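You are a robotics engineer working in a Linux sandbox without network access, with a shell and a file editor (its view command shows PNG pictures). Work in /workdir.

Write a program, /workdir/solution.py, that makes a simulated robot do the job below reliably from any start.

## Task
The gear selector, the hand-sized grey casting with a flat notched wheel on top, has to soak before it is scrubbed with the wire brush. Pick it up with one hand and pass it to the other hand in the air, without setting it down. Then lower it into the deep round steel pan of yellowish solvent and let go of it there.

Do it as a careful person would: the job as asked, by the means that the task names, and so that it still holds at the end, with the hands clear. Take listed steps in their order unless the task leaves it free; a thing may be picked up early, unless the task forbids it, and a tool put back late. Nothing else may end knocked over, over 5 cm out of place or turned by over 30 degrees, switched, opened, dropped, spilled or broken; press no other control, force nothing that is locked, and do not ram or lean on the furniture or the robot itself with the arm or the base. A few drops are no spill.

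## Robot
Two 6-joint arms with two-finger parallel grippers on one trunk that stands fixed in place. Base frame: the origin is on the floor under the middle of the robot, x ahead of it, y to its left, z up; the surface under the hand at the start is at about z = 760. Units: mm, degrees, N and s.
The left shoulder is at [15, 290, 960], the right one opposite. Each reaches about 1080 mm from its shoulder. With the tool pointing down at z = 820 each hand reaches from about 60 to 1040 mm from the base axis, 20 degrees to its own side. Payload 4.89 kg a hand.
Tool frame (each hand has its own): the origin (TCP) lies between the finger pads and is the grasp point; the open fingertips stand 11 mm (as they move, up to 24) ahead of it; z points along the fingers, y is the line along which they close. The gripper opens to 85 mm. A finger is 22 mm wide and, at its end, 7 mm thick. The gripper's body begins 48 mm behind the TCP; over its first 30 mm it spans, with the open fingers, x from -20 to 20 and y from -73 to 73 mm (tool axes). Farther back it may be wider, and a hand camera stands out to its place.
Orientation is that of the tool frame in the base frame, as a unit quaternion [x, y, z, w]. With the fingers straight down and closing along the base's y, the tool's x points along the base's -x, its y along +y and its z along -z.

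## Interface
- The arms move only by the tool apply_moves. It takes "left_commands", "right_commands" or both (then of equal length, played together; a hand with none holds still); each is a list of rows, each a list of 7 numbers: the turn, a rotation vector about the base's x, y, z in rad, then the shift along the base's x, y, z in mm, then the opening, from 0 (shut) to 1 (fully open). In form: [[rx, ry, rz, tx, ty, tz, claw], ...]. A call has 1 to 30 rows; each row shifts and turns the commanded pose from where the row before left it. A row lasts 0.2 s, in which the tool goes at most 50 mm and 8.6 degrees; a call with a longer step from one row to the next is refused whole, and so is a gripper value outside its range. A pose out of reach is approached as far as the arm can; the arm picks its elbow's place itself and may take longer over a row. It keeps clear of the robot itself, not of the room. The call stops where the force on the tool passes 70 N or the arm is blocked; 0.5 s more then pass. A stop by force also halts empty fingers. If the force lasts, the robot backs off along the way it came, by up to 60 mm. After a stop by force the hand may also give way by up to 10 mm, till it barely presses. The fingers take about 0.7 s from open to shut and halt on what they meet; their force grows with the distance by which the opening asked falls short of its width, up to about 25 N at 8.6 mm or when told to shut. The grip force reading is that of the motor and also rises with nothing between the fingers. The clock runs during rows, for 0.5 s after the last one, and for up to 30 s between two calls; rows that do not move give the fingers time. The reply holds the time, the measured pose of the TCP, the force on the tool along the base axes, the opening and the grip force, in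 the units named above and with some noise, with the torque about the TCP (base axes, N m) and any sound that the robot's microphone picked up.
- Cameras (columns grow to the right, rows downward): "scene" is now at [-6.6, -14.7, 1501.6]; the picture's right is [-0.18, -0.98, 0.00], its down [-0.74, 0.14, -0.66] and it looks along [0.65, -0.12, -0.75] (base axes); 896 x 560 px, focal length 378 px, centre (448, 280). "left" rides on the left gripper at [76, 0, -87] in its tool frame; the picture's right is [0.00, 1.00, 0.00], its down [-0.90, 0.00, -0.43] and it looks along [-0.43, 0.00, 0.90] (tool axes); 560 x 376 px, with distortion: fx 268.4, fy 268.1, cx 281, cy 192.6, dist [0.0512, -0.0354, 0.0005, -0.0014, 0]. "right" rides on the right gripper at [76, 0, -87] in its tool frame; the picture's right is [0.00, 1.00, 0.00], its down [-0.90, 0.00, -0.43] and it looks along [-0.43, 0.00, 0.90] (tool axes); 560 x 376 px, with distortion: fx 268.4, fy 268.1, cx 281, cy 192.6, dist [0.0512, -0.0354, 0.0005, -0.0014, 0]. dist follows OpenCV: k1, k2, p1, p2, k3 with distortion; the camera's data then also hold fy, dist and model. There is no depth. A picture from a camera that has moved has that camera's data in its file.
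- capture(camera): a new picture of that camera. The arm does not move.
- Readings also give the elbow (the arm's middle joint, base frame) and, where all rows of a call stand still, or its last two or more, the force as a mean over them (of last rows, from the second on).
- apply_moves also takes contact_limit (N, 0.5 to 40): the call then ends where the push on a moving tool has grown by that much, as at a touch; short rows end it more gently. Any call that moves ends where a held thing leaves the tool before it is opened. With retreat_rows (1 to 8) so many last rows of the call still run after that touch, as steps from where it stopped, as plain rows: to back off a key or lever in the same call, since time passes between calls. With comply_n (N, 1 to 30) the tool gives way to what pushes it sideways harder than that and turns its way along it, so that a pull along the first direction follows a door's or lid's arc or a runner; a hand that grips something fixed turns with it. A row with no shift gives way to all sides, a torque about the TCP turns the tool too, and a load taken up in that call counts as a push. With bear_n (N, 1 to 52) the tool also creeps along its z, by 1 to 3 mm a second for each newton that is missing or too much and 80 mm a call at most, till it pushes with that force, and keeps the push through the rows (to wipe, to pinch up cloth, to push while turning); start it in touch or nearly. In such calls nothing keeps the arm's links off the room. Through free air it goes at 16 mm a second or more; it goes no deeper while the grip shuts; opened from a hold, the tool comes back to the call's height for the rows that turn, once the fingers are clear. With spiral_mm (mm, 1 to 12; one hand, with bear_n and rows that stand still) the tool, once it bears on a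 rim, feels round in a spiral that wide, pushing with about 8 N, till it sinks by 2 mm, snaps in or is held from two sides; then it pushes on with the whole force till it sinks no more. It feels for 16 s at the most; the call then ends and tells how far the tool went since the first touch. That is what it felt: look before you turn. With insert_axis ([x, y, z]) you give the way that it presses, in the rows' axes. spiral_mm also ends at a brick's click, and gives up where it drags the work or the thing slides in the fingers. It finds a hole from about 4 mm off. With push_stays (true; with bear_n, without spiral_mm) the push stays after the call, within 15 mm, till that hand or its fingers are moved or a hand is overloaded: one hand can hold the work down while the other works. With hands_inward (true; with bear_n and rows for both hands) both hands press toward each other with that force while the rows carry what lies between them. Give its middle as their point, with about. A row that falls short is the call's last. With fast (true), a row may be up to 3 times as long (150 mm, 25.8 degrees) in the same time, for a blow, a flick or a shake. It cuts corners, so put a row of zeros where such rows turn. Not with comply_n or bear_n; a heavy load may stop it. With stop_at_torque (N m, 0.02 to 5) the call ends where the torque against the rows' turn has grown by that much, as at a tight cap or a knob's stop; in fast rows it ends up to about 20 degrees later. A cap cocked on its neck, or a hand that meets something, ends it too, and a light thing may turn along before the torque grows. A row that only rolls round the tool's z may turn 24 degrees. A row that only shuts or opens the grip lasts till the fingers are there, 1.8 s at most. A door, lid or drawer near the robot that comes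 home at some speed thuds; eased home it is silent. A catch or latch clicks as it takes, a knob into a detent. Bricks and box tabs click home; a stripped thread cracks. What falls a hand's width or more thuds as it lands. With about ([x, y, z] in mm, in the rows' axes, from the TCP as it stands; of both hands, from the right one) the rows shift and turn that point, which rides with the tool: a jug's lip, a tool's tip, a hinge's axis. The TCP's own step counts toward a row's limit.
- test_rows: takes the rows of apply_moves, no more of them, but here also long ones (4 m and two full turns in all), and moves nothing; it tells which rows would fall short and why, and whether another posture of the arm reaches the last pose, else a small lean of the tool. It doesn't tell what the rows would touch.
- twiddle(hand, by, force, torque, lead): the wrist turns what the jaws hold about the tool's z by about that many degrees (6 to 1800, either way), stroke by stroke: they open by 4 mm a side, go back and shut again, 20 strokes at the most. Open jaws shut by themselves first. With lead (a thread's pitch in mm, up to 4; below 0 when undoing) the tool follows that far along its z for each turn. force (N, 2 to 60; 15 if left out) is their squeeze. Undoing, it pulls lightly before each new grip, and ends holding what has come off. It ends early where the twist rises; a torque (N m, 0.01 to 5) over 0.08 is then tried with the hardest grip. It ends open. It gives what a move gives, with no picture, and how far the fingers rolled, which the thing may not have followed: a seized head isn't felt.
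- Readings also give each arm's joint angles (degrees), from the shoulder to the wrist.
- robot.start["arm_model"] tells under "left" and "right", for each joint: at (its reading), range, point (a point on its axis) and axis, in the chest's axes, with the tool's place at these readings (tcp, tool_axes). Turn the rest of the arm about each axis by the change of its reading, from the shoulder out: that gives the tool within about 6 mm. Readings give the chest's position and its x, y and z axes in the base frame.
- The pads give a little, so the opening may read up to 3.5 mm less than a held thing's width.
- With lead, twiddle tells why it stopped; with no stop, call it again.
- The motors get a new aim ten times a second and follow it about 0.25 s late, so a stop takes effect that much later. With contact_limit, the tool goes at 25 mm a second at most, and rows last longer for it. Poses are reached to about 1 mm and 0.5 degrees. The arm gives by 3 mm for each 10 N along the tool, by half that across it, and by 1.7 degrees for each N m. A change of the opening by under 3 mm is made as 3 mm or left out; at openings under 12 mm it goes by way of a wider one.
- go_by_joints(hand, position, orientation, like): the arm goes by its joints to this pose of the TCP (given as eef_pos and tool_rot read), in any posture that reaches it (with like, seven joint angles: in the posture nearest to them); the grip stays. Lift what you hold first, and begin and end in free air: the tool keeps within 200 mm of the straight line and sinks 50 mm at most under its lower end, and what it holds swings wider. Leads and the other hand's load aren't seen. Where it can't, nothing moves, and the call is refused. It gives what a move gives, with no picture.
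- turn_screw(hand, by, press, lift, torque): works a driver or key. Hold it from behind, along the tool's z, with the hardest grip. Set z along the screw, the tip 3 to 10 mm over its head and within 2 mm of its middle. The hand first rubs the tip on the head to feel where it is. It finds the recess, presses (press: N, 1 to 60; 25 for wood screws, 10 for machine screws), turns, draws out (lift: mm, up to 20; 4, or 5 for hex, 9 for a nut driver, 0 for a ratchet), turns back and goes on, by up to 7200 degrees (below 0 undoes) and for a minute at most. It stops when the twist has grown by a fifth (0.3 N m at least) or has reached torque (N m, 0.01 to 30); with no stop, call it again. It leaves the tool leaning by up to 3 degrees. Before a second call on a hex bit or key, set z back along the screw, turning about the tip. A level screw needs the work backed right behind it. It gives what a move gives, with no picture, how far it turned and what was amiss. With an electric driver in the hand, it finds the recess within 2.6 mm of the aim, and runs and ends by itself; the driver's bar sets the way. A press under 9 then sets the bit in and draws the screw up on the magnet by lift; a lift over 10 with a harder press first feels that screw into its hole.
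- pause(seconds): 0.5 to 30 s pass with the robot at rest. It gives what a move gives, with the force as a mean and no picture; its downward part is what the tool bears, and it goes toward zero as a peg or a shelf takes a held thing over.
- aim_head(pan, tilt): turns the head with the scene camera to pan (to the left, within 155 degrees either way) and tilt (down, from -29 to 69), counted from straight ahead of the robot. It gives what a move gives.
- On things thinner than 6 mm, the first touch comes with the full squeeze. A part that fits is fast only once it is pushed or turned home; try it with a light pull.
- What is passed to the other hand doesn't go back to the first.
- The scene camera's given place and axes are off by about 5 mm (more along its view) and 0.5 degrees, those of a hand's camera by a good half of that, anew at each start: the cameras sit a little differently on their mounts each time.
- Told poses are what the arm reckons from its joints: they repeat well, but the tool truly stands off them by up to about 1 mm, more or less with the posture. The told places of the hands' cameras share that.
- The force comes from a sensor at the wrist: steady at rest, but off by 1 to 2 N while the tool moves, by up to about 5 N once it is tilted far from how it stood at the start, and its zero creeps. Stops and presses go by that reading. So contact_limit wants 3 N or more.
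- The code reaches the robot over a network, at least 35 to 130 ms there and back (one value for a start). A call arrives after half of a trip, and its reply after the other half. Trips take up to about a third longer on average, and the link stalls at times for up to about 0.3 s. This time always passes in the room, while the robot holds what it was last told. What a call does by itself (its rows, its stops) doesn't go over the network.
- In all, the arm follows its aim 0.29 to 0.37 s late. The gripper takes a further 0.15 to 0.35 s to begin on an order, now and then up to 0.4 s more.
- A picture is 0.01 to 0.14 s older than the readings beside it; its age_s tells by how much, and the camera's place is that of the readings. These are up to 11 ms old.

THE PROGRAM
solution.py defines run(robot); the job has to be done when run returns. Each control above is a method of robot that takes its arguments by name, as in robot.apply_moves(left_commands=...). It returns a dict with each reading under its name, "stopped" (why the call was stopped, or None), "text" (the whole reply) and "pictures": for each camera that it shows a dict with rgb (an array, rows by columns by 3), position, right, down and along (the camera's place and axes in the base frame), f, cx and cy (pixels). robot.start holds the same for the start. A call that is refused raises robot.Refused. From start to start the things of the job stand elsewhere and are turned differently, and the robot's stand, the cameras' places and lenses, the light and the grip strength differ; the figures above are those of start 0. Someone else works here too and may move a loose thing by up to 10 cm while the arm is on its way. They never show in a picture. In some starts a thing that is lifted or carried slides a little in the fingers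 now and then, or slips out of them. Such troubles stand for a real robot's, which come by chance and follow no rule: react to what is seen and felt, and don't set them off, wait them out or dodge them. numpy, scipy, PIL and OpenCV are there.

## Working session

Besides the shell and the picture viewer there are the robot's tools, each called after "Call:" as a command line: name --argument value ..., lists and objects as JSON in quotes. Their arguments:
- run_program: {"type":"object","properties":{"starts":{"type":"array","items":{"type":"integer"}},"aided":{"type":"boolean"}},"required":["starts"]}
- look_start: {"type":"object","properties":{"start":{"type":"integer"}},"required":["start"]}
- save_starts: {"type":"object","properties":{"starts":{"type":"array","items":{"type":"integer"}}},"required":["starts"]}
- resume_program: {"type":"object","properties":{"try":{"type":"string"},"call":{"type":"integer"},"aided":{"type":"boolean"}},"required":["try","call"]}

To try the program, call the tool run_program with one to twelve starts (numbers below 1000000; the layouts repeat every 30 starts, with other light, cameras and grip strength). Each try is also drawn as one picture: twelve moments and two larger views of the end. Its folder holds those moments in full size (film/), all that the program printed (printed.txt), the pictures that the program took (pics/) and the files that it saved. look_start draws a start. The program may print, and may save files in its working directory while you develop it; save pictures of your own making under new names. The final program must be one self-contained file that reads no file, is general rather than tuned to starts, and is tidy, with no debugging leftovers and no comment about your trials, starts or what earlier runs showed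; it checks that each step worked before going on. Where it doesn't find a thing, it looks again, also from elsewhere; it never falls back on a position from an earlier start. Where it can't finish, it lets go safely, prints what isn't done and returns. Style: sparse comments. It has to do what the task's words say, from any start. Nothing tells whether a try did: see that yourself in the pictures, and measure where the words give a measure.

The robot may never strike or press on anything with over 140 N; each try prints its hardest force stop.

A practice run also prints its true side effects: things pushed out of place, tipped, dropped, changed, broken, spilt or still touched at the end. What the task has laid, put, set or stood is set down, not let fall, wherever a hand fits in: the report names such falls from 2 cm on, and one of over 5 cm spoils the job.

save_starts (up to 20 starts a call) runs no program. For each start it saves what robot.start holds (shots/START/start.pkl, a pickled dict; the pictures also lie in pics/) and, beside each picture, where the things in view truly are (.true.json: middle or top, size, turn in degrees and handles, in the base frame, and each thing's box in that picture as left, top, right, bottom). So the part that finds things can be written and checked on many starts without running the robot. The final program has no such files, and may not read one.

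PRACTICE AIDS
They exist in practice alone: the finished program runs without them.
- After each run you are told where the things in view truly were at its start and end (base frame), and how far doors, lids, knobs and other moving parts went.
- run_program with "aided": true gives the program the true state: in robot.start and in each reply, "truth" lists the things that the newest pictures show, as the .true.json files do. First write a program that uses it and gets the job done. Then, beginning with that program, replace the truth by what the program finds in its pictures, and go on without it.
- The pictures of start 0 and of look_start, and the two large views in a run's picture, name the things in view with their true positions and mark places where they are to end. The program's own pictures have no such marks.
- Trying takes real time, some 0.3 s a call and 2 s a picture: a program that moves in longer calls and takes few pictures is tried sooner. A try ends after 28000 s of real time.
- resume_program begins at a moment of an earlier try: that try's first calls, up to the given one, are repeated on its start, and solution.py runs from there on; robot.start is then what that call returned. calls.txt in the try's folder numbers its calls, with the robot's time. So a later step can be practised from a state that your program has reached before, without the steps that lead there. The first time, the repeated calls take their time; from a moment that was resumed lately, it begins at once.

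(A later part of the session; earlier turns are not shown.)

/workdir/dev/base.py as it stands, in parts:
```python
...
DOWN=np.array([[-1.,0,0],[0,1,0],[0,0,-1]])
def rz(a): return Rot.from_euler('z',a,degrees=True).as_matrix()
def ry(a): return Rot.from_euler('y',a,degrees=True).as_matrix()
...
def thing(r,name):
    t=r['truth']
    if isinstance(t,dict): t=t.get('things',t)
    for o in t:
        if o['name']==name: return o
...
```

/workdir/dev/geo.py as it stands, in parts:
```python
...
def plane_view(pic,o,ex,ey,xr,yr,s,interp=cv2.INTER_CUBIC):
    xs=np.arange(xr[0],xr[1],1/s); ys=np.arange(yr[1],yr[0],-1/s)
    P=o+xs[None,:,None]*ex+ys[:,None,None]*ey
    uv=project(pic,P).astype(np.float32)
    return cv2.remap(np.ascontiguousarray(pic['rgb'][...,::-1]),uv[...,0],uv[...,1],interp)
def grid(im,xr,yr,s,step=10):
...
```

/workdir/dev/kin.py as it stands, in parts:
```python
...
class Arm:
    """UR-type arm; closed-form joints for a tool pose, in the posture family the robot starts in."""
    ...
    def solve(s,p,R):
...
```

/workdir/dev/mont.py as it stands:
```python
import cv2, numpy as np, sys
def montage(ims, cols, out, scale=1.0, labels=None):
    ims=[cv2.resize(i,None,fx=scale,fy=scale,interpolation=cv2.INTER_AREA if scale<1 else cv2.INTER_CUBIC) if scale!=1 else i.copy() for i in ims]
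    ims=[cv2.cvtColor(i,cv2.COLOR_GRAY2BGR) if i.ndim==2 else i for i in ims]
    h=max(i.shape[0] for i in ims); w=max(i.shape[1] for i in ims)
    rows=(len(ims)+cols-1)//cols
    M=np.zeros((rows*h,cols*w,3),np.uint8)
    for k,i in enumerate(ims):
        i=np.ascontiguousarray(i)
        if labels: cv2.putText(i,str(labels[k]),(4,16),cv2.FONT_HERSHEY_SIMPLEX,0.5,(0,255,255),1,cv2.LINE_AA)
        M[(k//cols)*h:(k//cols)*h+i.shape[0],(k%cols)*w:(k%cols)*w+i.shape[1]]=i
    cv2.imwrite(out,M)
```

```bash
cd /workdir && cut -c1-200 runs/004_start9/printed.txt; python3 -c "
import pickle,sys
sys.path.insert(0,'dev')
from mont import *
L=pickle.load(open('runs/004_start9/log.pkl','rb'))
S=[l for l in L if l['cam']=='right']
ims=[l['pic']['rgb'][...,::-1][130:250,196:366] for l in S]
montage(ims,3,'view/a.png',3.4,[l['tag'] for l in S])
S=[l for l in L if l['cam']=='left']
montage([l['pic']['rgb'][...,::-1] for l in S],3,'view/b.png',1,[l['tag'] for l in S])
"
```

```text
right -> [ 500 -400 1100] err [-0.6  0.1  0. ] 0.3 [-15.2, -9.7, 0.0, 105.1, 95.4, 89.8, -15.2] F [0.0, 0.5, -0.9]
left -> [740.  98. 930.] err [0.2 0.4 0.2] 0.1 [15.0, 38.8, 0.0, 68.9, 107.8, 89.9, 94.0] F [-0.1, 0.4, -0.1]
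left -> [740.  98. 870.] err [-0.2  0.6  0.4] 0.2 [15.0, 41.9, 0.0, 72.9, 114.8, 89.9, 94.0] F [-0.2, 0.1, 0.7]
left -> [740.  98. 840.] err [ 0.1 -0.3  0. ] 0.2 [15.1, 43.8, 0.0, 74.3, 118.2, 89.9, 94.0] F [0.2, -0.1, 0.3]
[0.0, -0.1, 0.3] [0.02, 0.0, 0.0]
left -> [740.  98. 805.] err [-0.1  0.1  0. ] 0.4 [15.2, 46.3, 0.0, 75.4, 121.6, 90.2, 94.4] F [-0.1, 0.4, 0.5]
left grip 0.0 76.5 30.4 [0.0, 0.7, 0.2] [-0.06, -0.04, 0.0] None
left grip 0.0 76.5 30.9 [-0.5, -0.3, 0.1] [0.1, -0.13, -0.03] None
left -> [740.  98. 910.] err [-0.4  0.1 -0.3] 0.4 [15.2, 39.8, 0.0, 70.3, 110.0, 90.2, 94.4] F [0.3, 0.2, -4.3]
clock: 18.4
left_eef_pos: [739.8, 98.0, 909.7]
left_tool_rot: [-0.638, 0.77, 0.001, 0.001]
left_wrist_force: [0.0, 0.3, -4.0]
left_mean force: [0.03, 0.19, -4.14]
left_torque: [-0.04, -0.02, -0.01]
left_width: 76.5
left_finger_force: 31.4
left_joint angles: [15.2, 39.8, 0.0, 70.3, 110.0, 90.2, 94.4]
left_elbow: [321.0, 342.1, 1286.2]
right_eef_pos: [499.7, -399.5, 1099.9]
right_tool_rot: [0.0, 1.0, 0.0, 0.0]
right_wrist_force: [0.0, 0.2, -0.4]
right_mean force: [0.02, -0.04, -0.28]
right_torque: [-0.03, 0.01, -0.01]
right_width: 85.2
right_finger_force: 0.0
right_joint angles: [-15.1, -9.6, 0.0, 105.0, 95.4, 90.0, -15.0]
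right_elbow: [-7.0, -395.0, 1379.0]
chest position: [-0.0, 0.1, 959.9]
chest axes: [[1.0, 0.0, -0.0001], [0.0, 1.0, 0.0], [0.0001, 0.0, 1.0]]
head pan, tilt: [16.3, 59.5]
left -> [ 640.   20. 1000.] err [-0.1 -0.3  0.1] 0.4 [23.6, 29.6, 0.0, 73.3, 102.8, 89.9, 23.2] F [-0.1, 0.2, -3.8]
right -> [ 492.5 -127.5 1009. ] err [ 0.5 -0.1  0.4] 0.2 [0.8, 6.7, 0.0, 146.7, 209.5, 51.1, -22.8] F [2.1, -0.4, -1.3]
right -> [ 552.5  -67.5 1009. ] err [ 0.2 -0.7 -0.6] 0.3 [10.2, 17.0, 0.0, 133.4, 210.5, 58.7, -16.7] F [2.4, 0.3, -1.7]
left -> [ 640.   20. 1000.] err [-0.2  0.5 -0.4] 0.2 [23.6, 29.5, 0.0, 73.4, 102.8, 89.9, 23.6] F [-0.7, 0.5, -3.9]
0 [0.1, 0.0, -3.9] [-0.02, 0.02, -0.01] 76.5
[{'name': 'gear selector', 'centre': [640.0, 23.0, 980.0], 'size': [122.0, 72.0, 57.0], 'yaw': 0.0, 'tilt': 1, 'foot_top_z': [950.0, 1009.0]}, {'name': 'parts wash pan', 'centre': [480.0, -30.0, 798.0
left -> [ 640.   20. 1000.] err [ 0.2 -0.1  1.2] 0.3 [23.5, 29.5, 0.0, 73.2, 102.7, 89.7, 68.4] F [0.2, 0.4, -3.9]
45 [0.2, 0.3, -3.9] [-0.06, 0.03, -0.03] 76.5
[{'name': 'gear selector', 'centre': [639.0, 21.0, 981.0], 'size': [122.0, 72.0, 57.0], 'yaw': 45.0, 'tilt': 1, 'foot_top_z': [951.0, 1011.0]}, {'name': 'parts wash pan', 'centre': [480.0, -30.0, 798.
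left -> [ 640.   20. 1000.] err [ 0.2 -0.8 -0.2] 0.5 [23.8, 29.9, 0.0, 72.7, 102.1, 90.3, 113.6] F [0.0, 0.2, -3.9]
90 [-0.3, -0.2, -4.1] [0.03, -0.04, 0.0] 76.5
[{'name': 'gear selector', 'centre': [638.0, 20.0, 980.0], 'size': [122.0, 72.0, 57.0], 'yaw': 90.0, 'tilt': 0, 'foot_top_z': [951.0, 1009.0]}, {'name': 'parts wash pan', 'centre': [480.0, -30.0, 798.
left -> [ 640.   20. 1000.] err [ 0.1  0.  -0.2] 0.1 [23.6, 29.5, 0.0, 73.5, 103.1, 90.0, 158.5] F [-0.3, 0.3, -3.7]
135 [0.0, 0.1, -3.9] [-0.01, -0.01, -0.01] 76.5
[{'name': 'gear selector', 'centre': [638.0, 19.0, 980.0], 'size': [122.0, 72.0, 57.0], 'yaw': 135.0, 'tilt': 1, 'foot_top_z': [950.0, 1009.0]}, {'name': 'parts wash pan', 'centre': [480.0, -30.0, 798
left -> [ 640.   20. 1000.] err [-0.4 -0.2 -0.9] 0.2 [23.7, 29.4, 0.0, 73.7, 103.3, 90.0, 113.9] F [0.3, 0.3, -3.4]
90 [0.2, 0.2, -3.6] [-0.02, 0.02, 0.0] 76.5
[{'name': 'gear selector', 'centre': [637.0, 20.0, 979.0], 'size': [122.0, 72.0, 57.0], 'yaw': 90.0, 'tilt': 1, 'foot_top_z': [949.0, 1009.0]}, {'name': 'parts wash pan', 'centre': [480.0, -30.0, 798.
left -> [ 640.   20. 1000.] err [-0.2  0.   0.6] 0.3 [23.6, 29.4, 0.0, 73.5, 103.1, 89.9, 23.8] F [0.2, 0.1, -4.3]
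0 [0.2, 0.0, -3.9] [-0.01, 0.02, -0.02] 76.8
[{'name': 'gear selector', 'centre': [637.0, 22.0, 972.0], 'size': [122.0, 72.0, 57.0], 'yaw': 0.0, 'tilt': 1, 'foot_top_z': [942.0, 1002.0]}, {'name': 'parts wash pan', 'centre': [480.0, -30.0, 798.0
left -> [ 640.   20. 1000.] err [ 0.  -0.1  0.1] 0.0 [23.6, 29.6, 0.0, 73.3, 102.8, 90.0, -21.4] F [0.1, -0.1, -3.9]
-45 [0.5, -0.2, -4.2] [0.04, 0.06, -0.01] 76.8
[{'name': 'gear selector', 'centre': [640.0, 23.0, 971.0], 'size': [122.0, 72.0, 57.0], 'yaw': -45.0, 'tilt': 2, 'foot_top_z': [941.0, 1002.0]}, {'name': 'parts wash pan', 'centre': [480.0, -30.0, 798
left -> [ 640.   20. 1000.] err [ 0.4  0.7 -0.4] 0.2 [23.6, 29.5, 0.0, 73.5, 103.1, 89.9, -66.5] F [0.1, 0.1, -3.6]
-90 [0.2, 0.3, -3.9] [-0.04, 0.05, 0.01] 76.8
[{'name': 'gear selector', 'centre': [642.0, 23.0, 971.0], 'size': [122.0, 72.0, 57.0], 'yaw': -90.0, 'tilt': 1, 'foot_top_z': [941.0, 1001.0]}, {'name': 'parts wash pan', 'centre': [480.0, -30.0, 798
left -> [ 640.   20. 1000.] err [-1.1 -0.2  0.6] 0.5 [23.7, 29.2, 0.0, 73.8, 103.4, 90.1, -111.5] F [-0.3, 0.1, -3.8]
-135 [0.3, 0.5, -4.1] [-0.05, 0.07, -0.01] 76.8
[{'name': 'gear selector', 'centre': [642.0, 20.0, 972.0], 'size': [122.0, 72.0, 57.0], 'yaw': -135.0, 'tilt': 2, 'foot_top_z': [941.0, 1003.0]}, {'name': 'parts wash pan', 'centre': [480.0, -30.0, 79
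left -> [ 640.   20. 1000.] err [ 0.1  0.1 -0.2] 0.3 [23.6, 29.5, 0.0, 73.5, 103.0, 90.0, -156.2] F [0.0, 0.5, -3.7]
-180 [0.0, 0.3, -3.7] [-0.01, 0.03, 0.01] 76.8
[{'name': 'gear selector', 'centre': [642.0, 18.0, 971.0], 'size': [122.0, 72.0, 57.0], 'yaw': -180.0, 'tilt': 2, 'foot_top_z': [941.0, 1002.0]}, {'name': 'parts wash pan', 'centre': [480.0, -30.0, 79
left -> [ 640.   20. 1000.] err [0.5 0.1 0. ] 0.2 [23.6, 29.6, 0.0, 73.2, 102.7, 89.9, -66.5] F [0.2, 0.5, -3.6]
-90 [0.3, 0.3, -3.8] [-0.06, 0.08, -0.01] 76.8
[{'name': 'gear selector', 'centre': [642.0, 23.0, 972.0], 'size': [122.0, 72.0, 57.0], 'yaw': -90.0, 'tilt': 1, 'foot_top_z': [941.0, 1002.0]}, {'name': 'parts wash pan', 'centre': [480.0, -30.0, 798
left -> [ 640.   20. 1000.] err [ 0.4 -0.1  0.2] 0.4 [23.5, 29.5, 0.0, 73.5, 103.1, 89.7, 23.3] F [-0.2, 0.3, -3.9]
0 [-0.2, 0.1, -3.9] [-0.03, -0.03, 0.0] 76.8
[{'name': 'gear selector', 'centre': [638.0, 22.0, 972.0], 'size': [122.0, 72.0, 57.0], 'yaw': 0.0, 'tilt': 2, 'foot_top_z': [941.0, 1002.0]}, {'name': 'parts wash pan', 'centre': [480.0, -30.0, 798.0
left -> [ 640.   20. 1000.] err [-0.4  0.1  0.3] 0.3 [11.5, 39.2, 0.0, 60.9, 71.3, 54.1, 47.2] F [-2.2, 0.1, -3.8]
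45 [-2.1, -0.1, -3.6] [0.12, -0.33, 0.12] 76.8
[{'name': 'gear selector', 'centre': [622.0, 6.0, 982.0], 'size': [122.0, 72.0, 57.0], 'yaw': 45.0, 'tilt': 46, 'foot_top_z': [917.0, 1046.0]}, {'name': 'parts wash pan', 'centre': [480.0, -30.0, 798.
left -> [ 640.   20. 1000.] err [-0.2 -0.3  0.3] 0.3 [11.5, 39.1, 0.0, 61.2, 71.6, 53.7, 137.1] F [-2.2, -0.2, -4.2]
135 [-2.1, -0.4, -3.9] [0.15, -0.29, 0.11] 76.8
[{'name': 'gear selector', 'centre': [626.0, 2.0, 982.0], 'size': [122.0, 72.0, 57.0], 'yaw': 136.0, 'tilt': 45, 'foot_top_z': [935.0, 1028.0]}, {'name': 'parts wash pan', 'centre': [480.0, -30.0, 798
left -> [ 640.   20. 1000.] err [ 0.8  0.9 -0.2] 141.5 [11.4, 39.5, 0.0, 60.6, 70.9, 54.0, 175.2] F [-2.5, -0.8, -3.6]
-45 [-2.1, -0.8, -3.9] [0.17, -0.28, 0.06] 76.8
[{'name': 'gear selector', 'centre': [628.0, 4.0, 980.0], 'size': [122.0, 72.0, 57.0], 'yaw': 165.0, 'tilt': 45, 'foot_top_z': [913.0, 1046.0]}, {'name': 'parts wash pan', 'centre': [480.0, -30.0, 798
```

View /workdir/view/a.png

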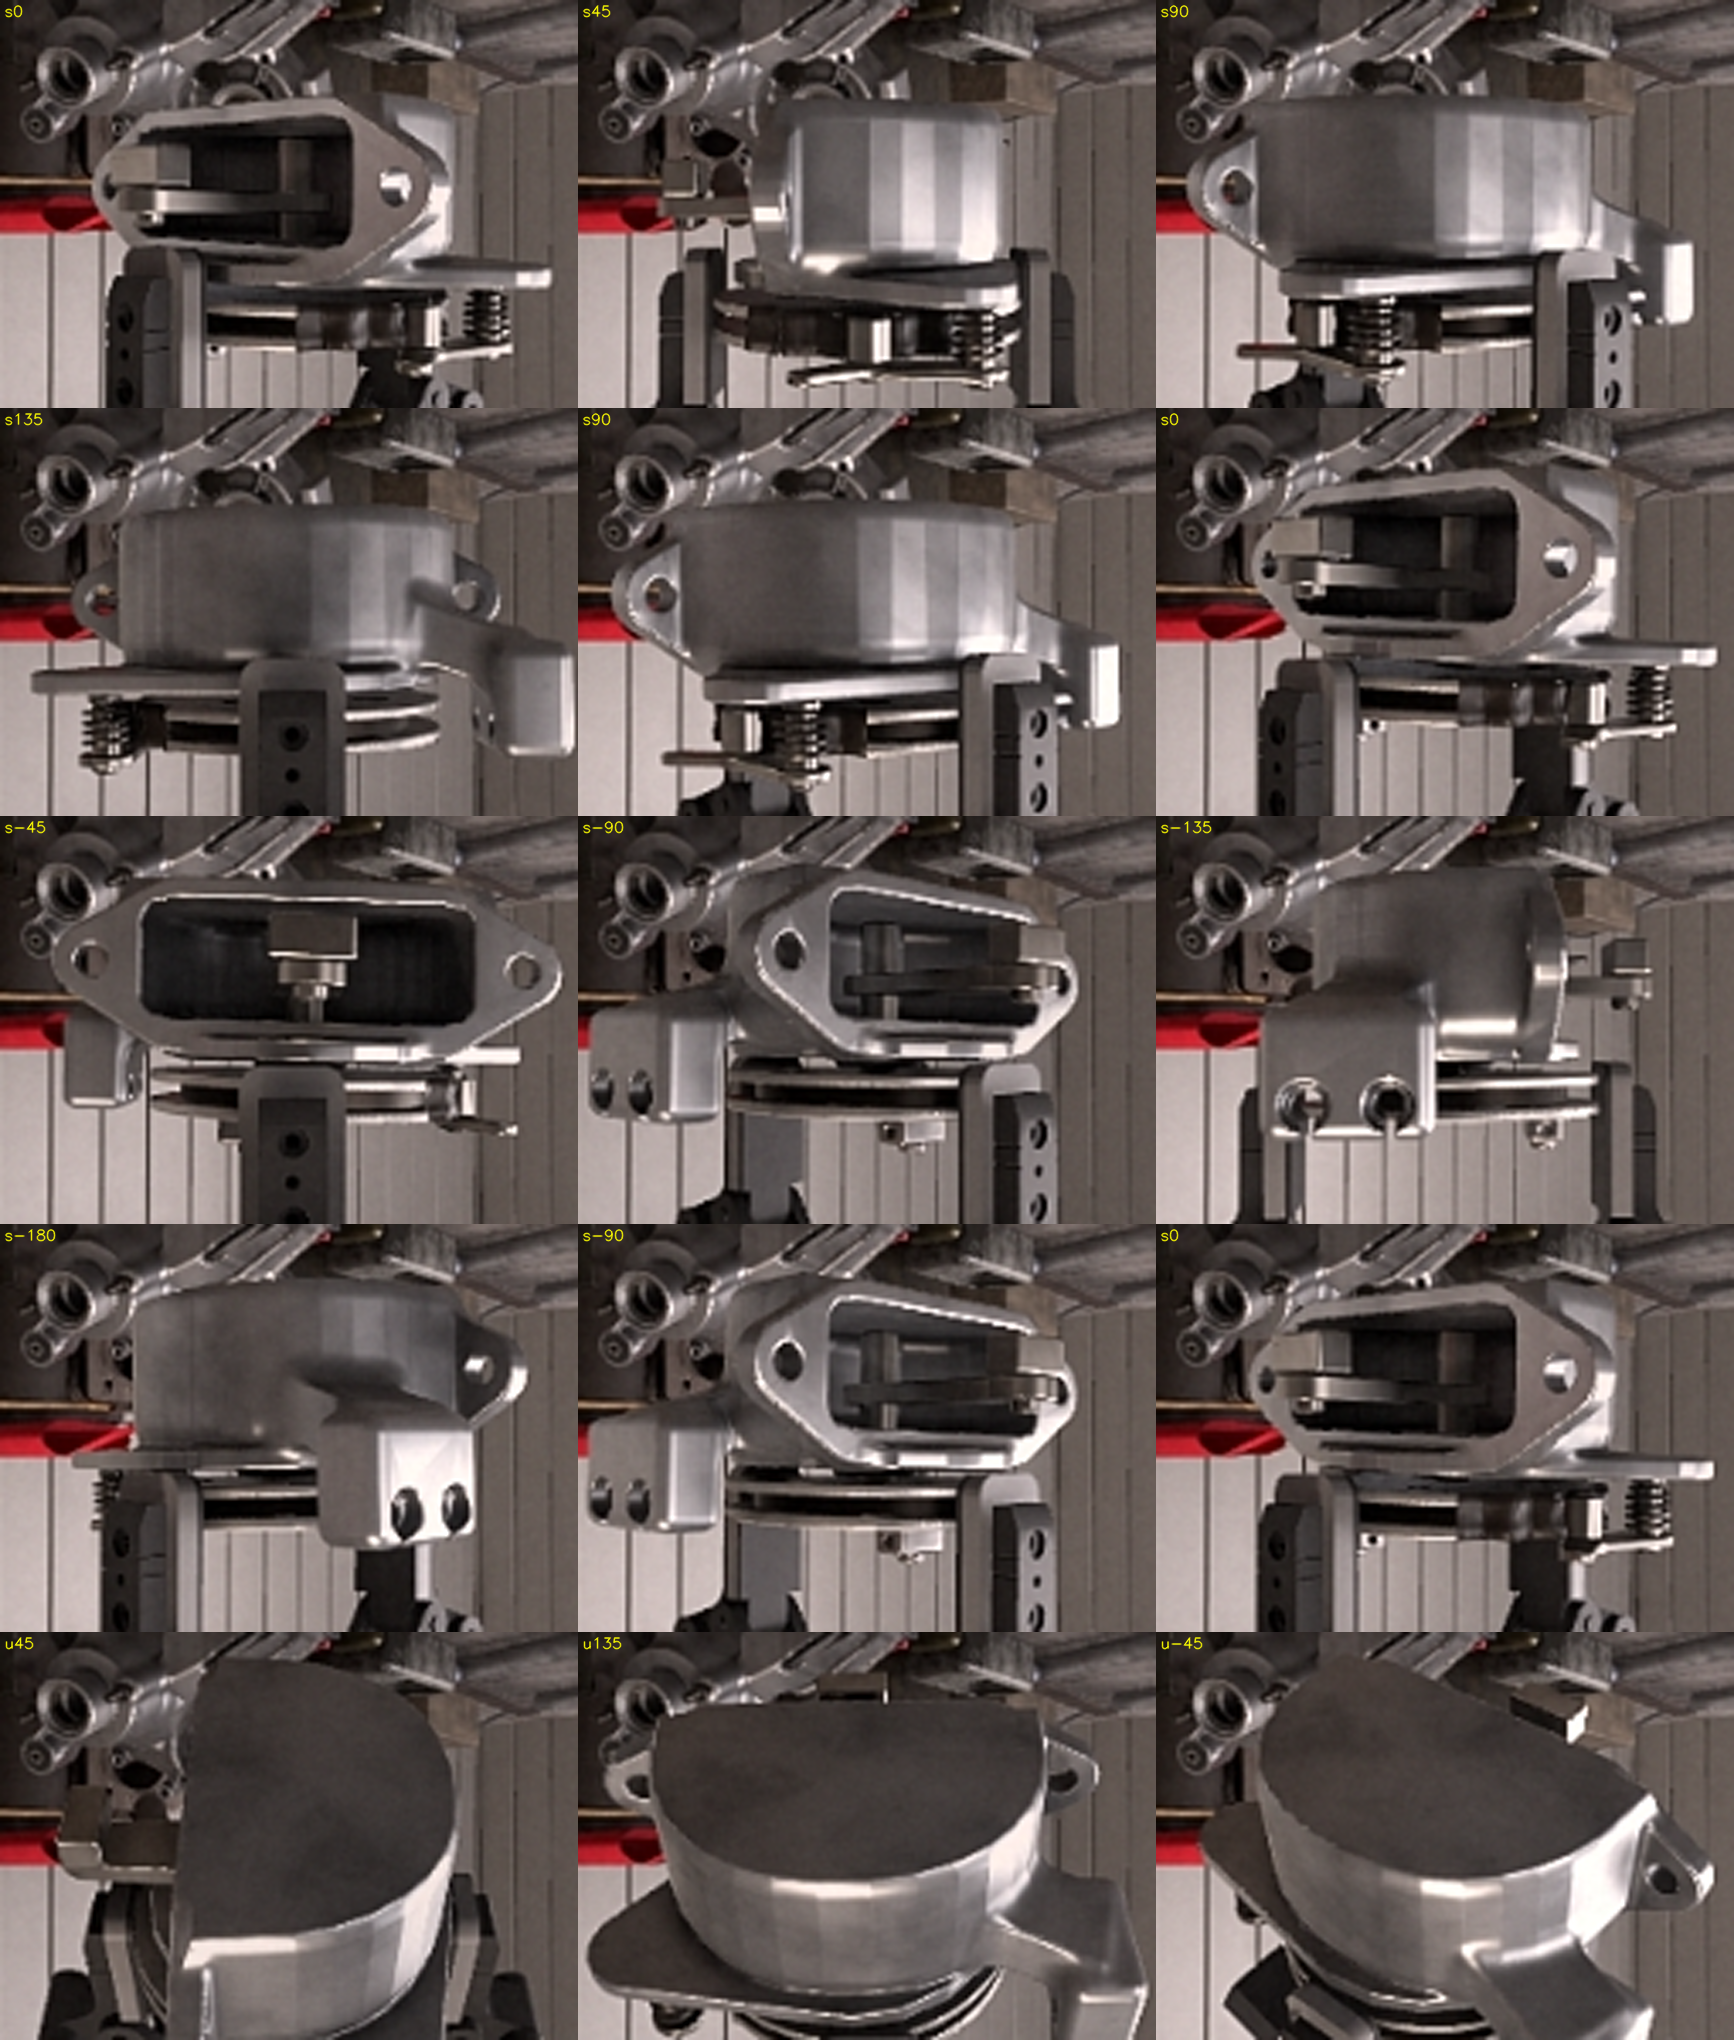

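View /workdir/view/b.png

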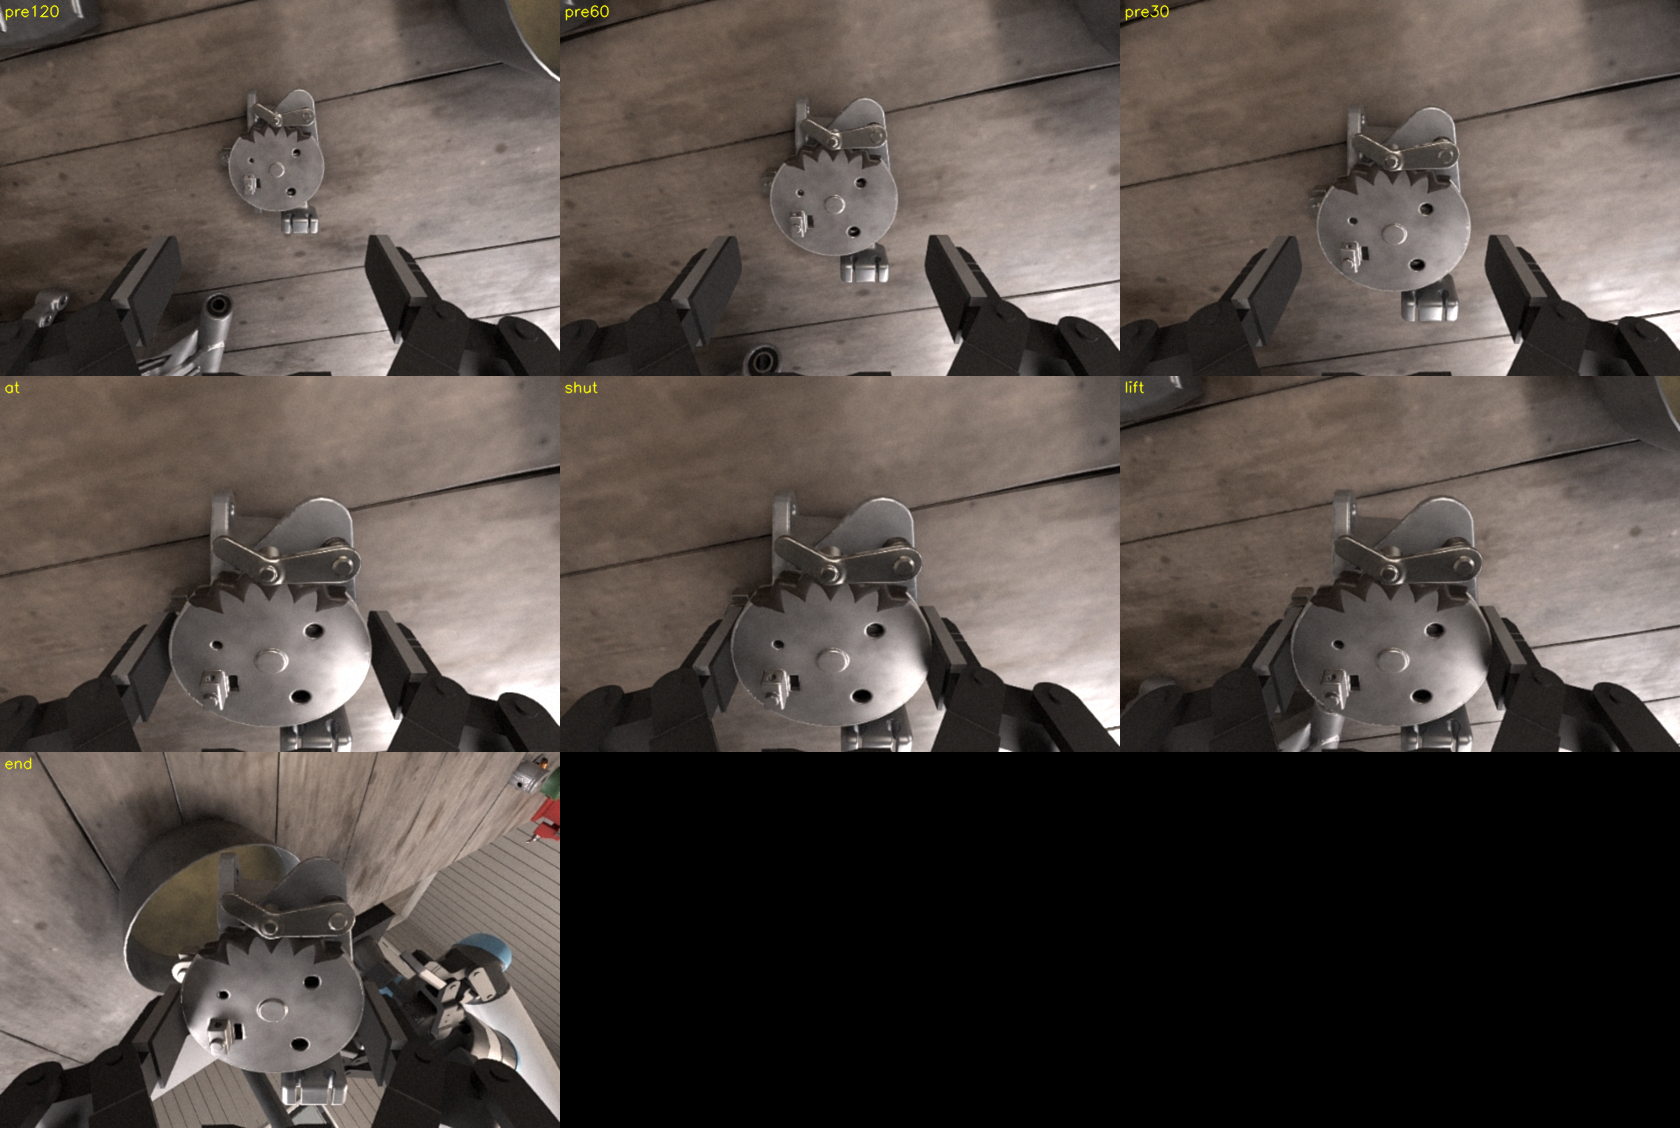

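```bash
cd /workdir && python3 -c "
import pickle,sys
sys.path.insert(0,'dev')
from mont import *
from geo import *
from base import *
L=pickle.load(open('runs/004_start9/log.pkl','rb'))
S={}
for l in L:
    if l['cam']=='right': S.setdefault(l['tag'],l)
def pose(l):
    w=thing(l,'selector wheel');g=thing(l,'gear selector')
    z=np.array(w['axis'],float);z/=np.linalg.norm(z)
    x=np.array([np.cos(np.radians(g['yaw'])),np.sin(np.radians(g['yaw'])),0]);x[2]=-(x@z)/z[2];x/=np.linalg.norm(x)
    R=np.c_[x,np.cross(z,x),z]
    return np.array(w['pivot'])-50*z,R
s=6;ims=[];lab=[]
xr=(-70,70);yr=(-10,70)
for tag,ax,off in [('s-45',0,-22),('s-45',0,-45),('s135',0,36),('s135',0,0),('s45',1,-45),('s45',1,0),('s-135',1,61),('s-135',1,0)]:
    o,R=pose(S[tag])
    ims.append(grid(plane_view(S[tag]['pic'],o+off*R[:,1-ax],R[:,ax],R[:,2],xr,yr,s),xr,yr,s));lab.append(f'{tag} {\"xy\"[ax]}z plane at {off}')
for tag in ['u45','u135']:
    o,R=pose(S[tag])
    yr=(-45,40)
    ims.append(grid(plane_view(S[tag]['pic'],o,R[:,0],R[:,1],xr,yr,s),xr,yr,s));lab.append(f'{tag} bottom')
montage(ims,2,'view/a.png',1,lab)
"
```

```text
(no output)
```

View /workdir/view/a.png

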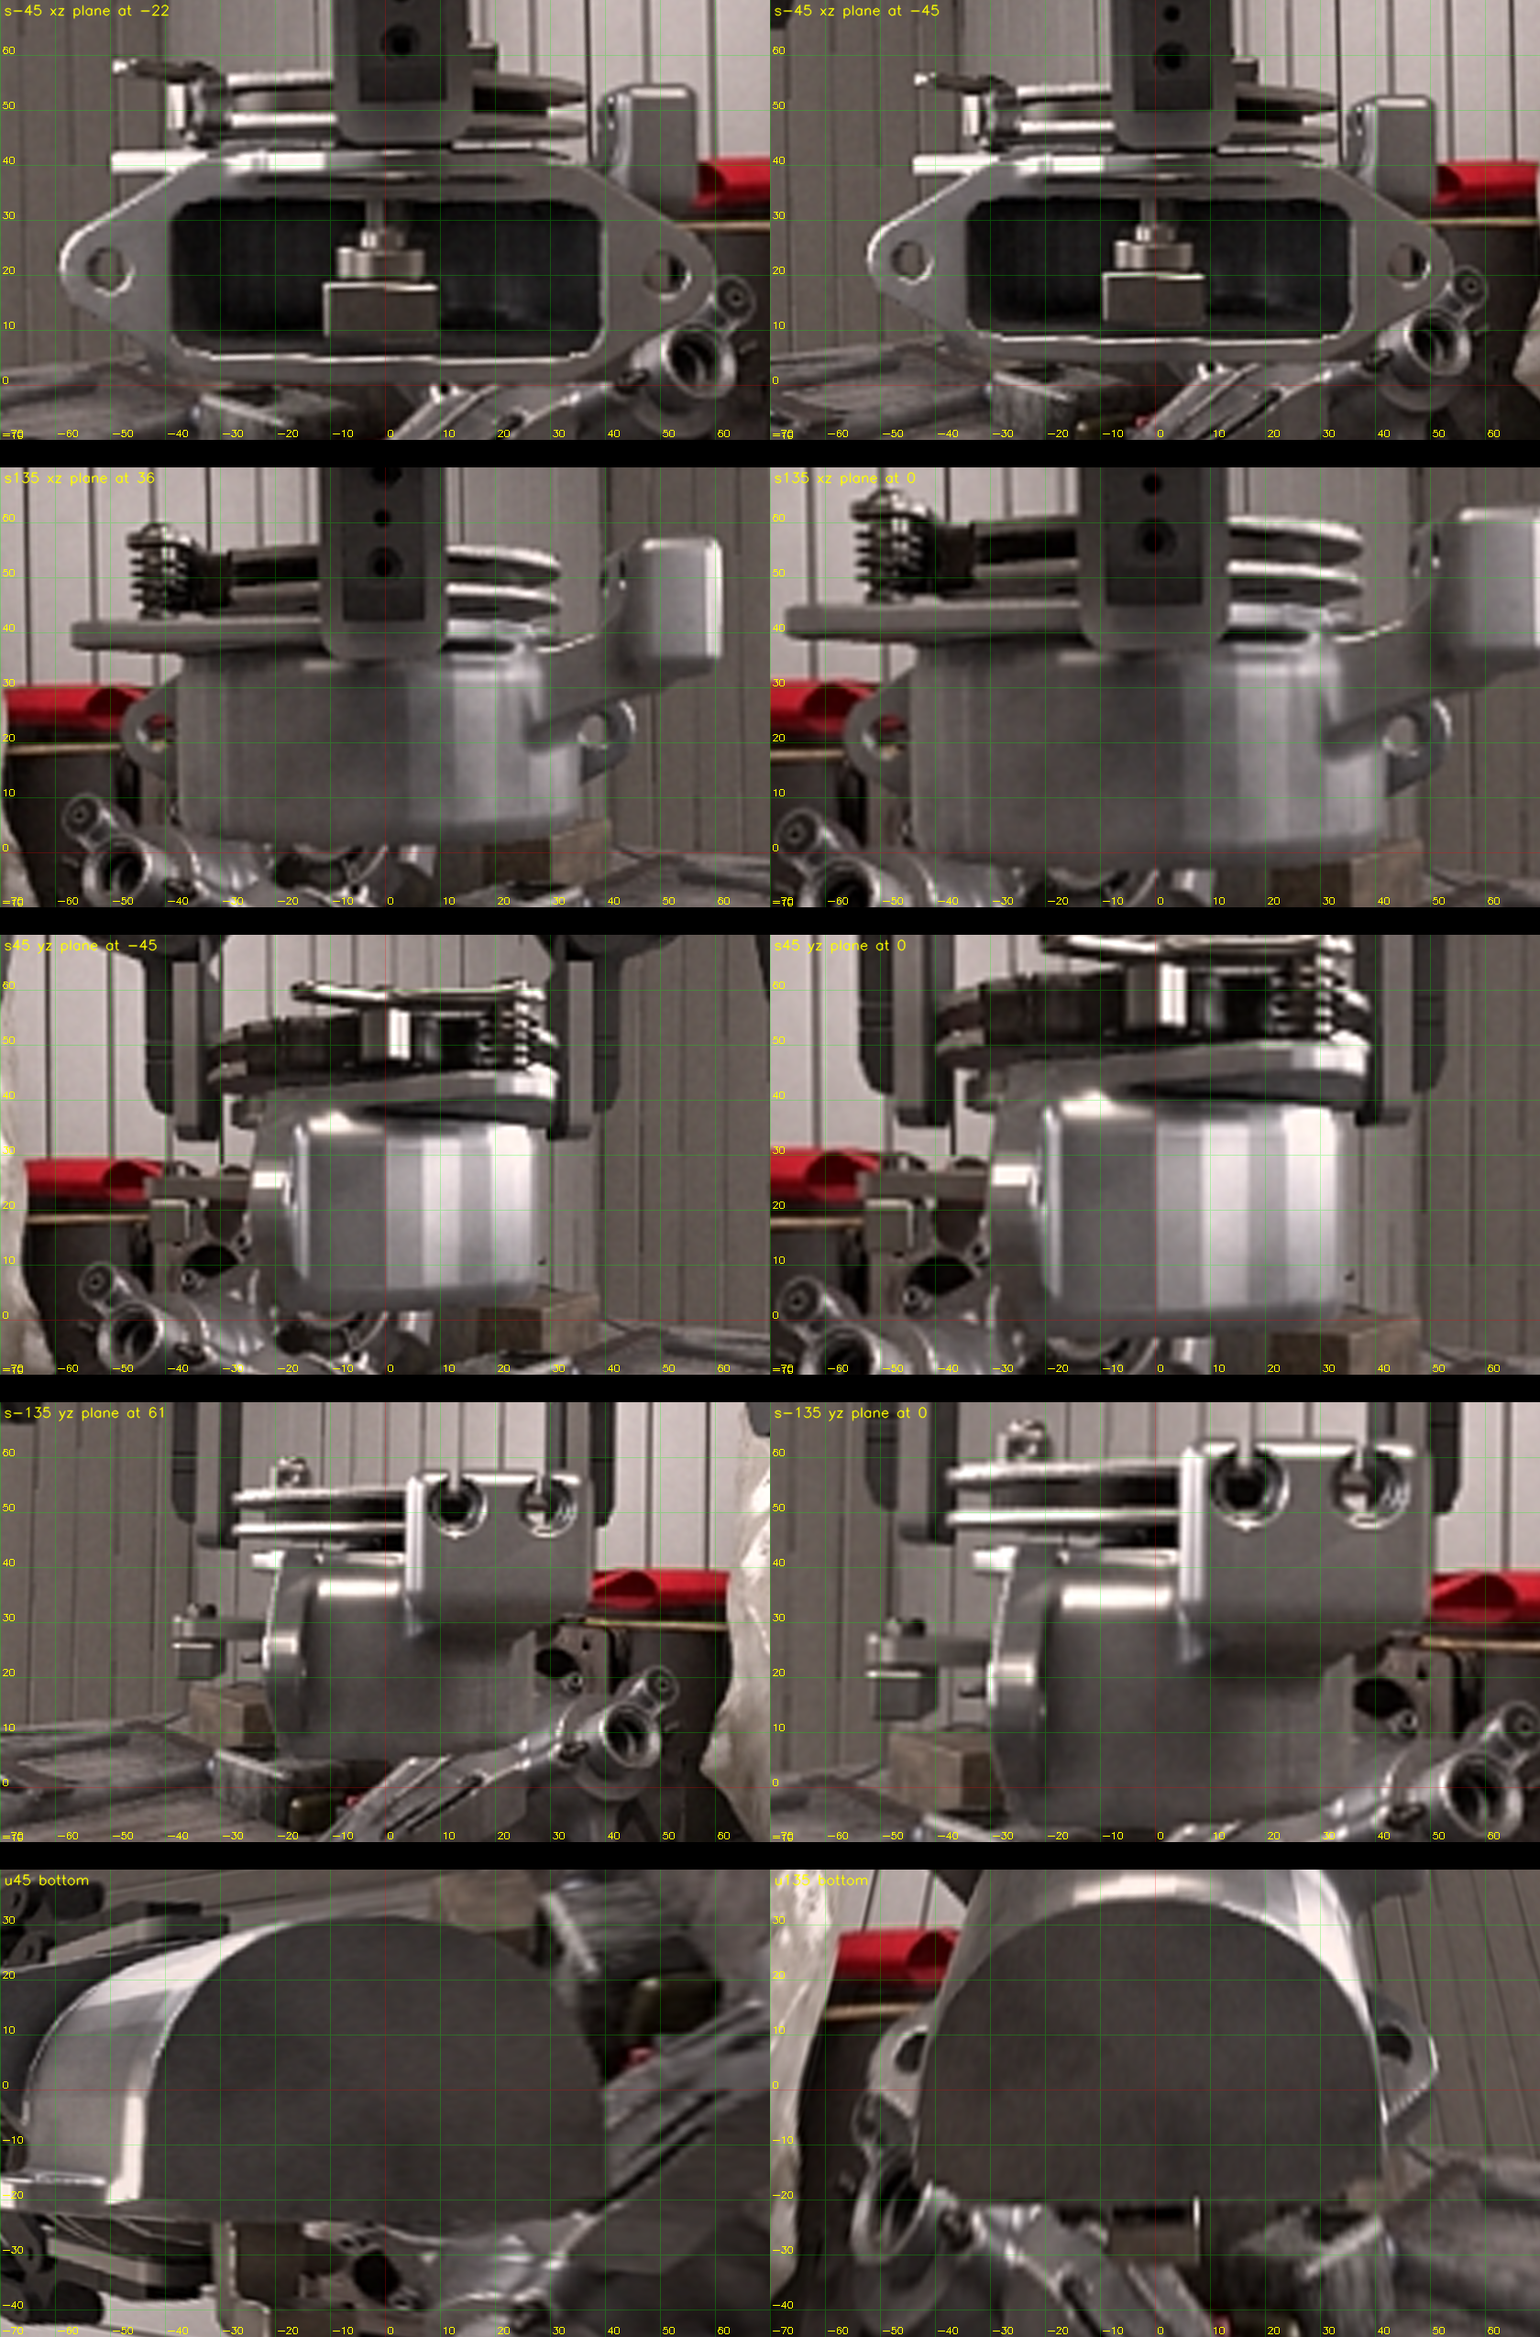

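```bash
cd /workdir && cat > dev/reach.py <<'E'
import pickle,sys,json
sys.path.insert(0,'dev')
from kin import *
from base import *
s=pickle.load(open('shots/9/start.pkl','rb'))
A={h:Arm(s['arm_model'][h],np.array(s['chest position']),h) for h in ('left','right')}
def lay(i):
    t=json.load(open(f'shots/{i}/pics/000_scene.true.json'))['things']
    d={o['name']:o for o in t}
    return np.array(d['gear selector']['centre']),d['gear selector']['yaw'],np.array(d['parts wash pan']['centre'])
if __name__=='__main__':
  for i in range(30):
    c,yaw,pan=lay(i)
    d=c-A['left'].base; rad=np.degrees(np.arctan2(d[1],d[0]))
    out=[]
    for name,loc,devs in (('wheel',[0,0,45],(0,)),('wheel+-20',[0,0,45],(-20,-10,0,10,20)),('block',[53,21,43],(0,))):
        p=np.array([c[0],c[1],760])+rz(yaw)@loc
        best=None
        for t in range(0,71,5):
            for dev in devs:
                for sg in (1,-1):
                    R=rz(yaw+dev)@ry(-t*sg)@DOWN
                    r=A['left'].solve(p,R)
                    if r and r[1]<808 and best is None: best=(t*sg,dev)
        out.append((name,best))
    print(i,c[:2],'dist %.0f'%np.hypot(*d[:2]),'rel yaw %.0f'%((yaw-rad+180)%360-180),out)
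E
python3 dev/reach.py; python3 -c "
import sys; sys.path.insert(0,'dev')
from mont import *
import json
ims=[];ids=[22,18,2,25,7,27,15,1,3]
for i in ids:
    t=json.load(open(f'shots/{i}/pics/000_scene.true.json'))['things']
    b=[o for o in t if o['name']=='gear selector'][0]['box']
    ims.append(cv2.getRectSubPix(cv2.imread(f'shots/{i}/pics/000_scene.png'),(280,200),((b[0]+b[2])/2,(b[1]+b[3])/2)))
montage(ims,3,'view/a.png',2,ids)
"
```

```text
0 [820. 148.] dist 807 rel yaw -143 [('wheel', (0, 0)), ('wheel+-20', (0, -20)), ('block', (0, 0))]
1 [1029.  120.] dist 1015 rel yaw 23 [('wheel', (30, 0)), ('wheel+-20', (30, -20)), ('block', None)]
2 [974.  55.] dist 984 rel yaw 152 [('wheel', (-20, 0)), ('wheel+-20', (-20, 0)), ('block', (-5, 0))]
3 [778. 282.] dist 731 rel yaw 14 [('wheel', (0, 0)), ('wheel+-20', (0, -20)), ('block', (0, 0))]
4 [819. 147.] dist 807 rel yaw 61 [('wheel', (0, 0)), ('wheel+-20', (0, -20)), ('block', (0, 0))]
5 [805.  78.] dist 820 rel yaw 169 [('wheel', (0, 0)), ('wheel+-20', (0, -20)), ('block', (0, 0))]
6 [819.  92.] dist 827 rel yaw -85 [('wheel', (0, 0)), ('wheel+-20', (0, -20)), ('block', (0, 0))]
7 [1021.  193.] dist 988 rel yaw 174 [('wheel', (-20, 0)), ('wheel+-20', (-20, -10)), ('block', (-5, 0))]
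8 [908. 106.] dist 904 rel yaw -55 [('wheel', (0, 0)), ('wheel+-20', (0, -20)), ('block', (20, 0))]
9 [738.  99.] dist 750 rel yaw 104 [('wheel', (0, 0)), ('wheel+-20', (0, -20)), ('block', (0, 0))]
10 [847. 216.] dist 813 rel yaw 95 [('wheel', (0, 0)), ('wheel+-20', (0, -20)), ('block', (0, 0))]
11 [778. 133.] dist 773 rel yaw 110 [('wheel', (0, 0)), ('wheel+-20', (0, -20)), ('block', (0, 0))]
12 [834.  94.] dist 840 rel yaw -131 [('wheel', (0, 0)), ('wheel+-20', (0, -20)), ('block', (0, 0))]
13 [952. 118.] dist 942 rel yaw -53 [('wheel', (15, 0)), ('wheel+-20', (10, 10)), ('block', (35, 0))]
14 [869.  91.] dist 873 rel yaw -169 [('wheel', (0, 0)), ('wheel+-20', (0, -20)), ('block', (0, 0))]
15 [975.  49.] dist 987 rel yaw -156 [('wheel', (-25, 0)), ('wheel+-20', (-20, -20)), ('block', (-10, 0))]
16 [876.  91.] dist 880 rel yaw 50 [('wheel', (0, 0)), ('wheel+-20', (0, -20)), ('block', (0, 0))]
17 [883. 101.] dist 883 rel yaw 178 [('wheel', (0, 0)), ('wheel+-20', (0, -20)), ('block', (0, 0))]
18 [983. 105.] dist 975 rel yaw -54 [('wheel', (30, 0)), ('wheel+-20', (20, 20)), ('block', None)]
19 [824.  80.] dist 836 rel yaw 20 [('wheel', (0, 0)), ('wheel+-20', (0, -20)), ('block', (0, 0))]
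20 [874. 189.] dist 846 rel yaw -142 [('wheel', (0, 0)), ('wheel+-20', (0, -20)), ('block', (0, 0))]
21 [926. 120.] dist 917 rel yaw 75 [('wheel', (5, 0)), ('wheel+-20', (5, -20)), ('block', (0, 0))]
22 [1048.  197.] dist 1013 rel yaw 108 [('wheel', None), ('wheel+-20', (-55, 20)), ('block', None)]
23 [890. 104.] dist 888 rel yaw -146 [('wheel', (0, 0)), ('wheel+-20', (0, -20)), ('block', (0, 0))]
24 [833.  92.] dist 840 rel yaw 46 [('wheel', (0, 0)), ('wheel+-20', (0, -20)), ('block', (0, 0))]
25 [1034.  103.] dist 1024 rel yaw 13 [('wheel', (35, 0)), ('wheel+-20', (30, -20)), ('block', None)]
26 [887. 144.] dist 872 rel yaw -8 [('wheel', (0, 0)), ('wheel+-20', (0, -20)), ('block', (5, 0))]
27 [965. 211.] dist 929 rel yaw -4 [('wheel', (5, 0)), ('wheel+-20', (5, -20)), ('block', (20, 0))]
28 [870.  88.] dist 876 rel yaw -174 [('wheel', (0, 0)), ('wheel+-20', (0, -20)), ('block', (0, 0))]
29 [936. 162.] dist 913 rel yaw 28 [('wheel', (5, 0)), ('wheel+-20', (5, -20)), ('block', (10, 0))]
```

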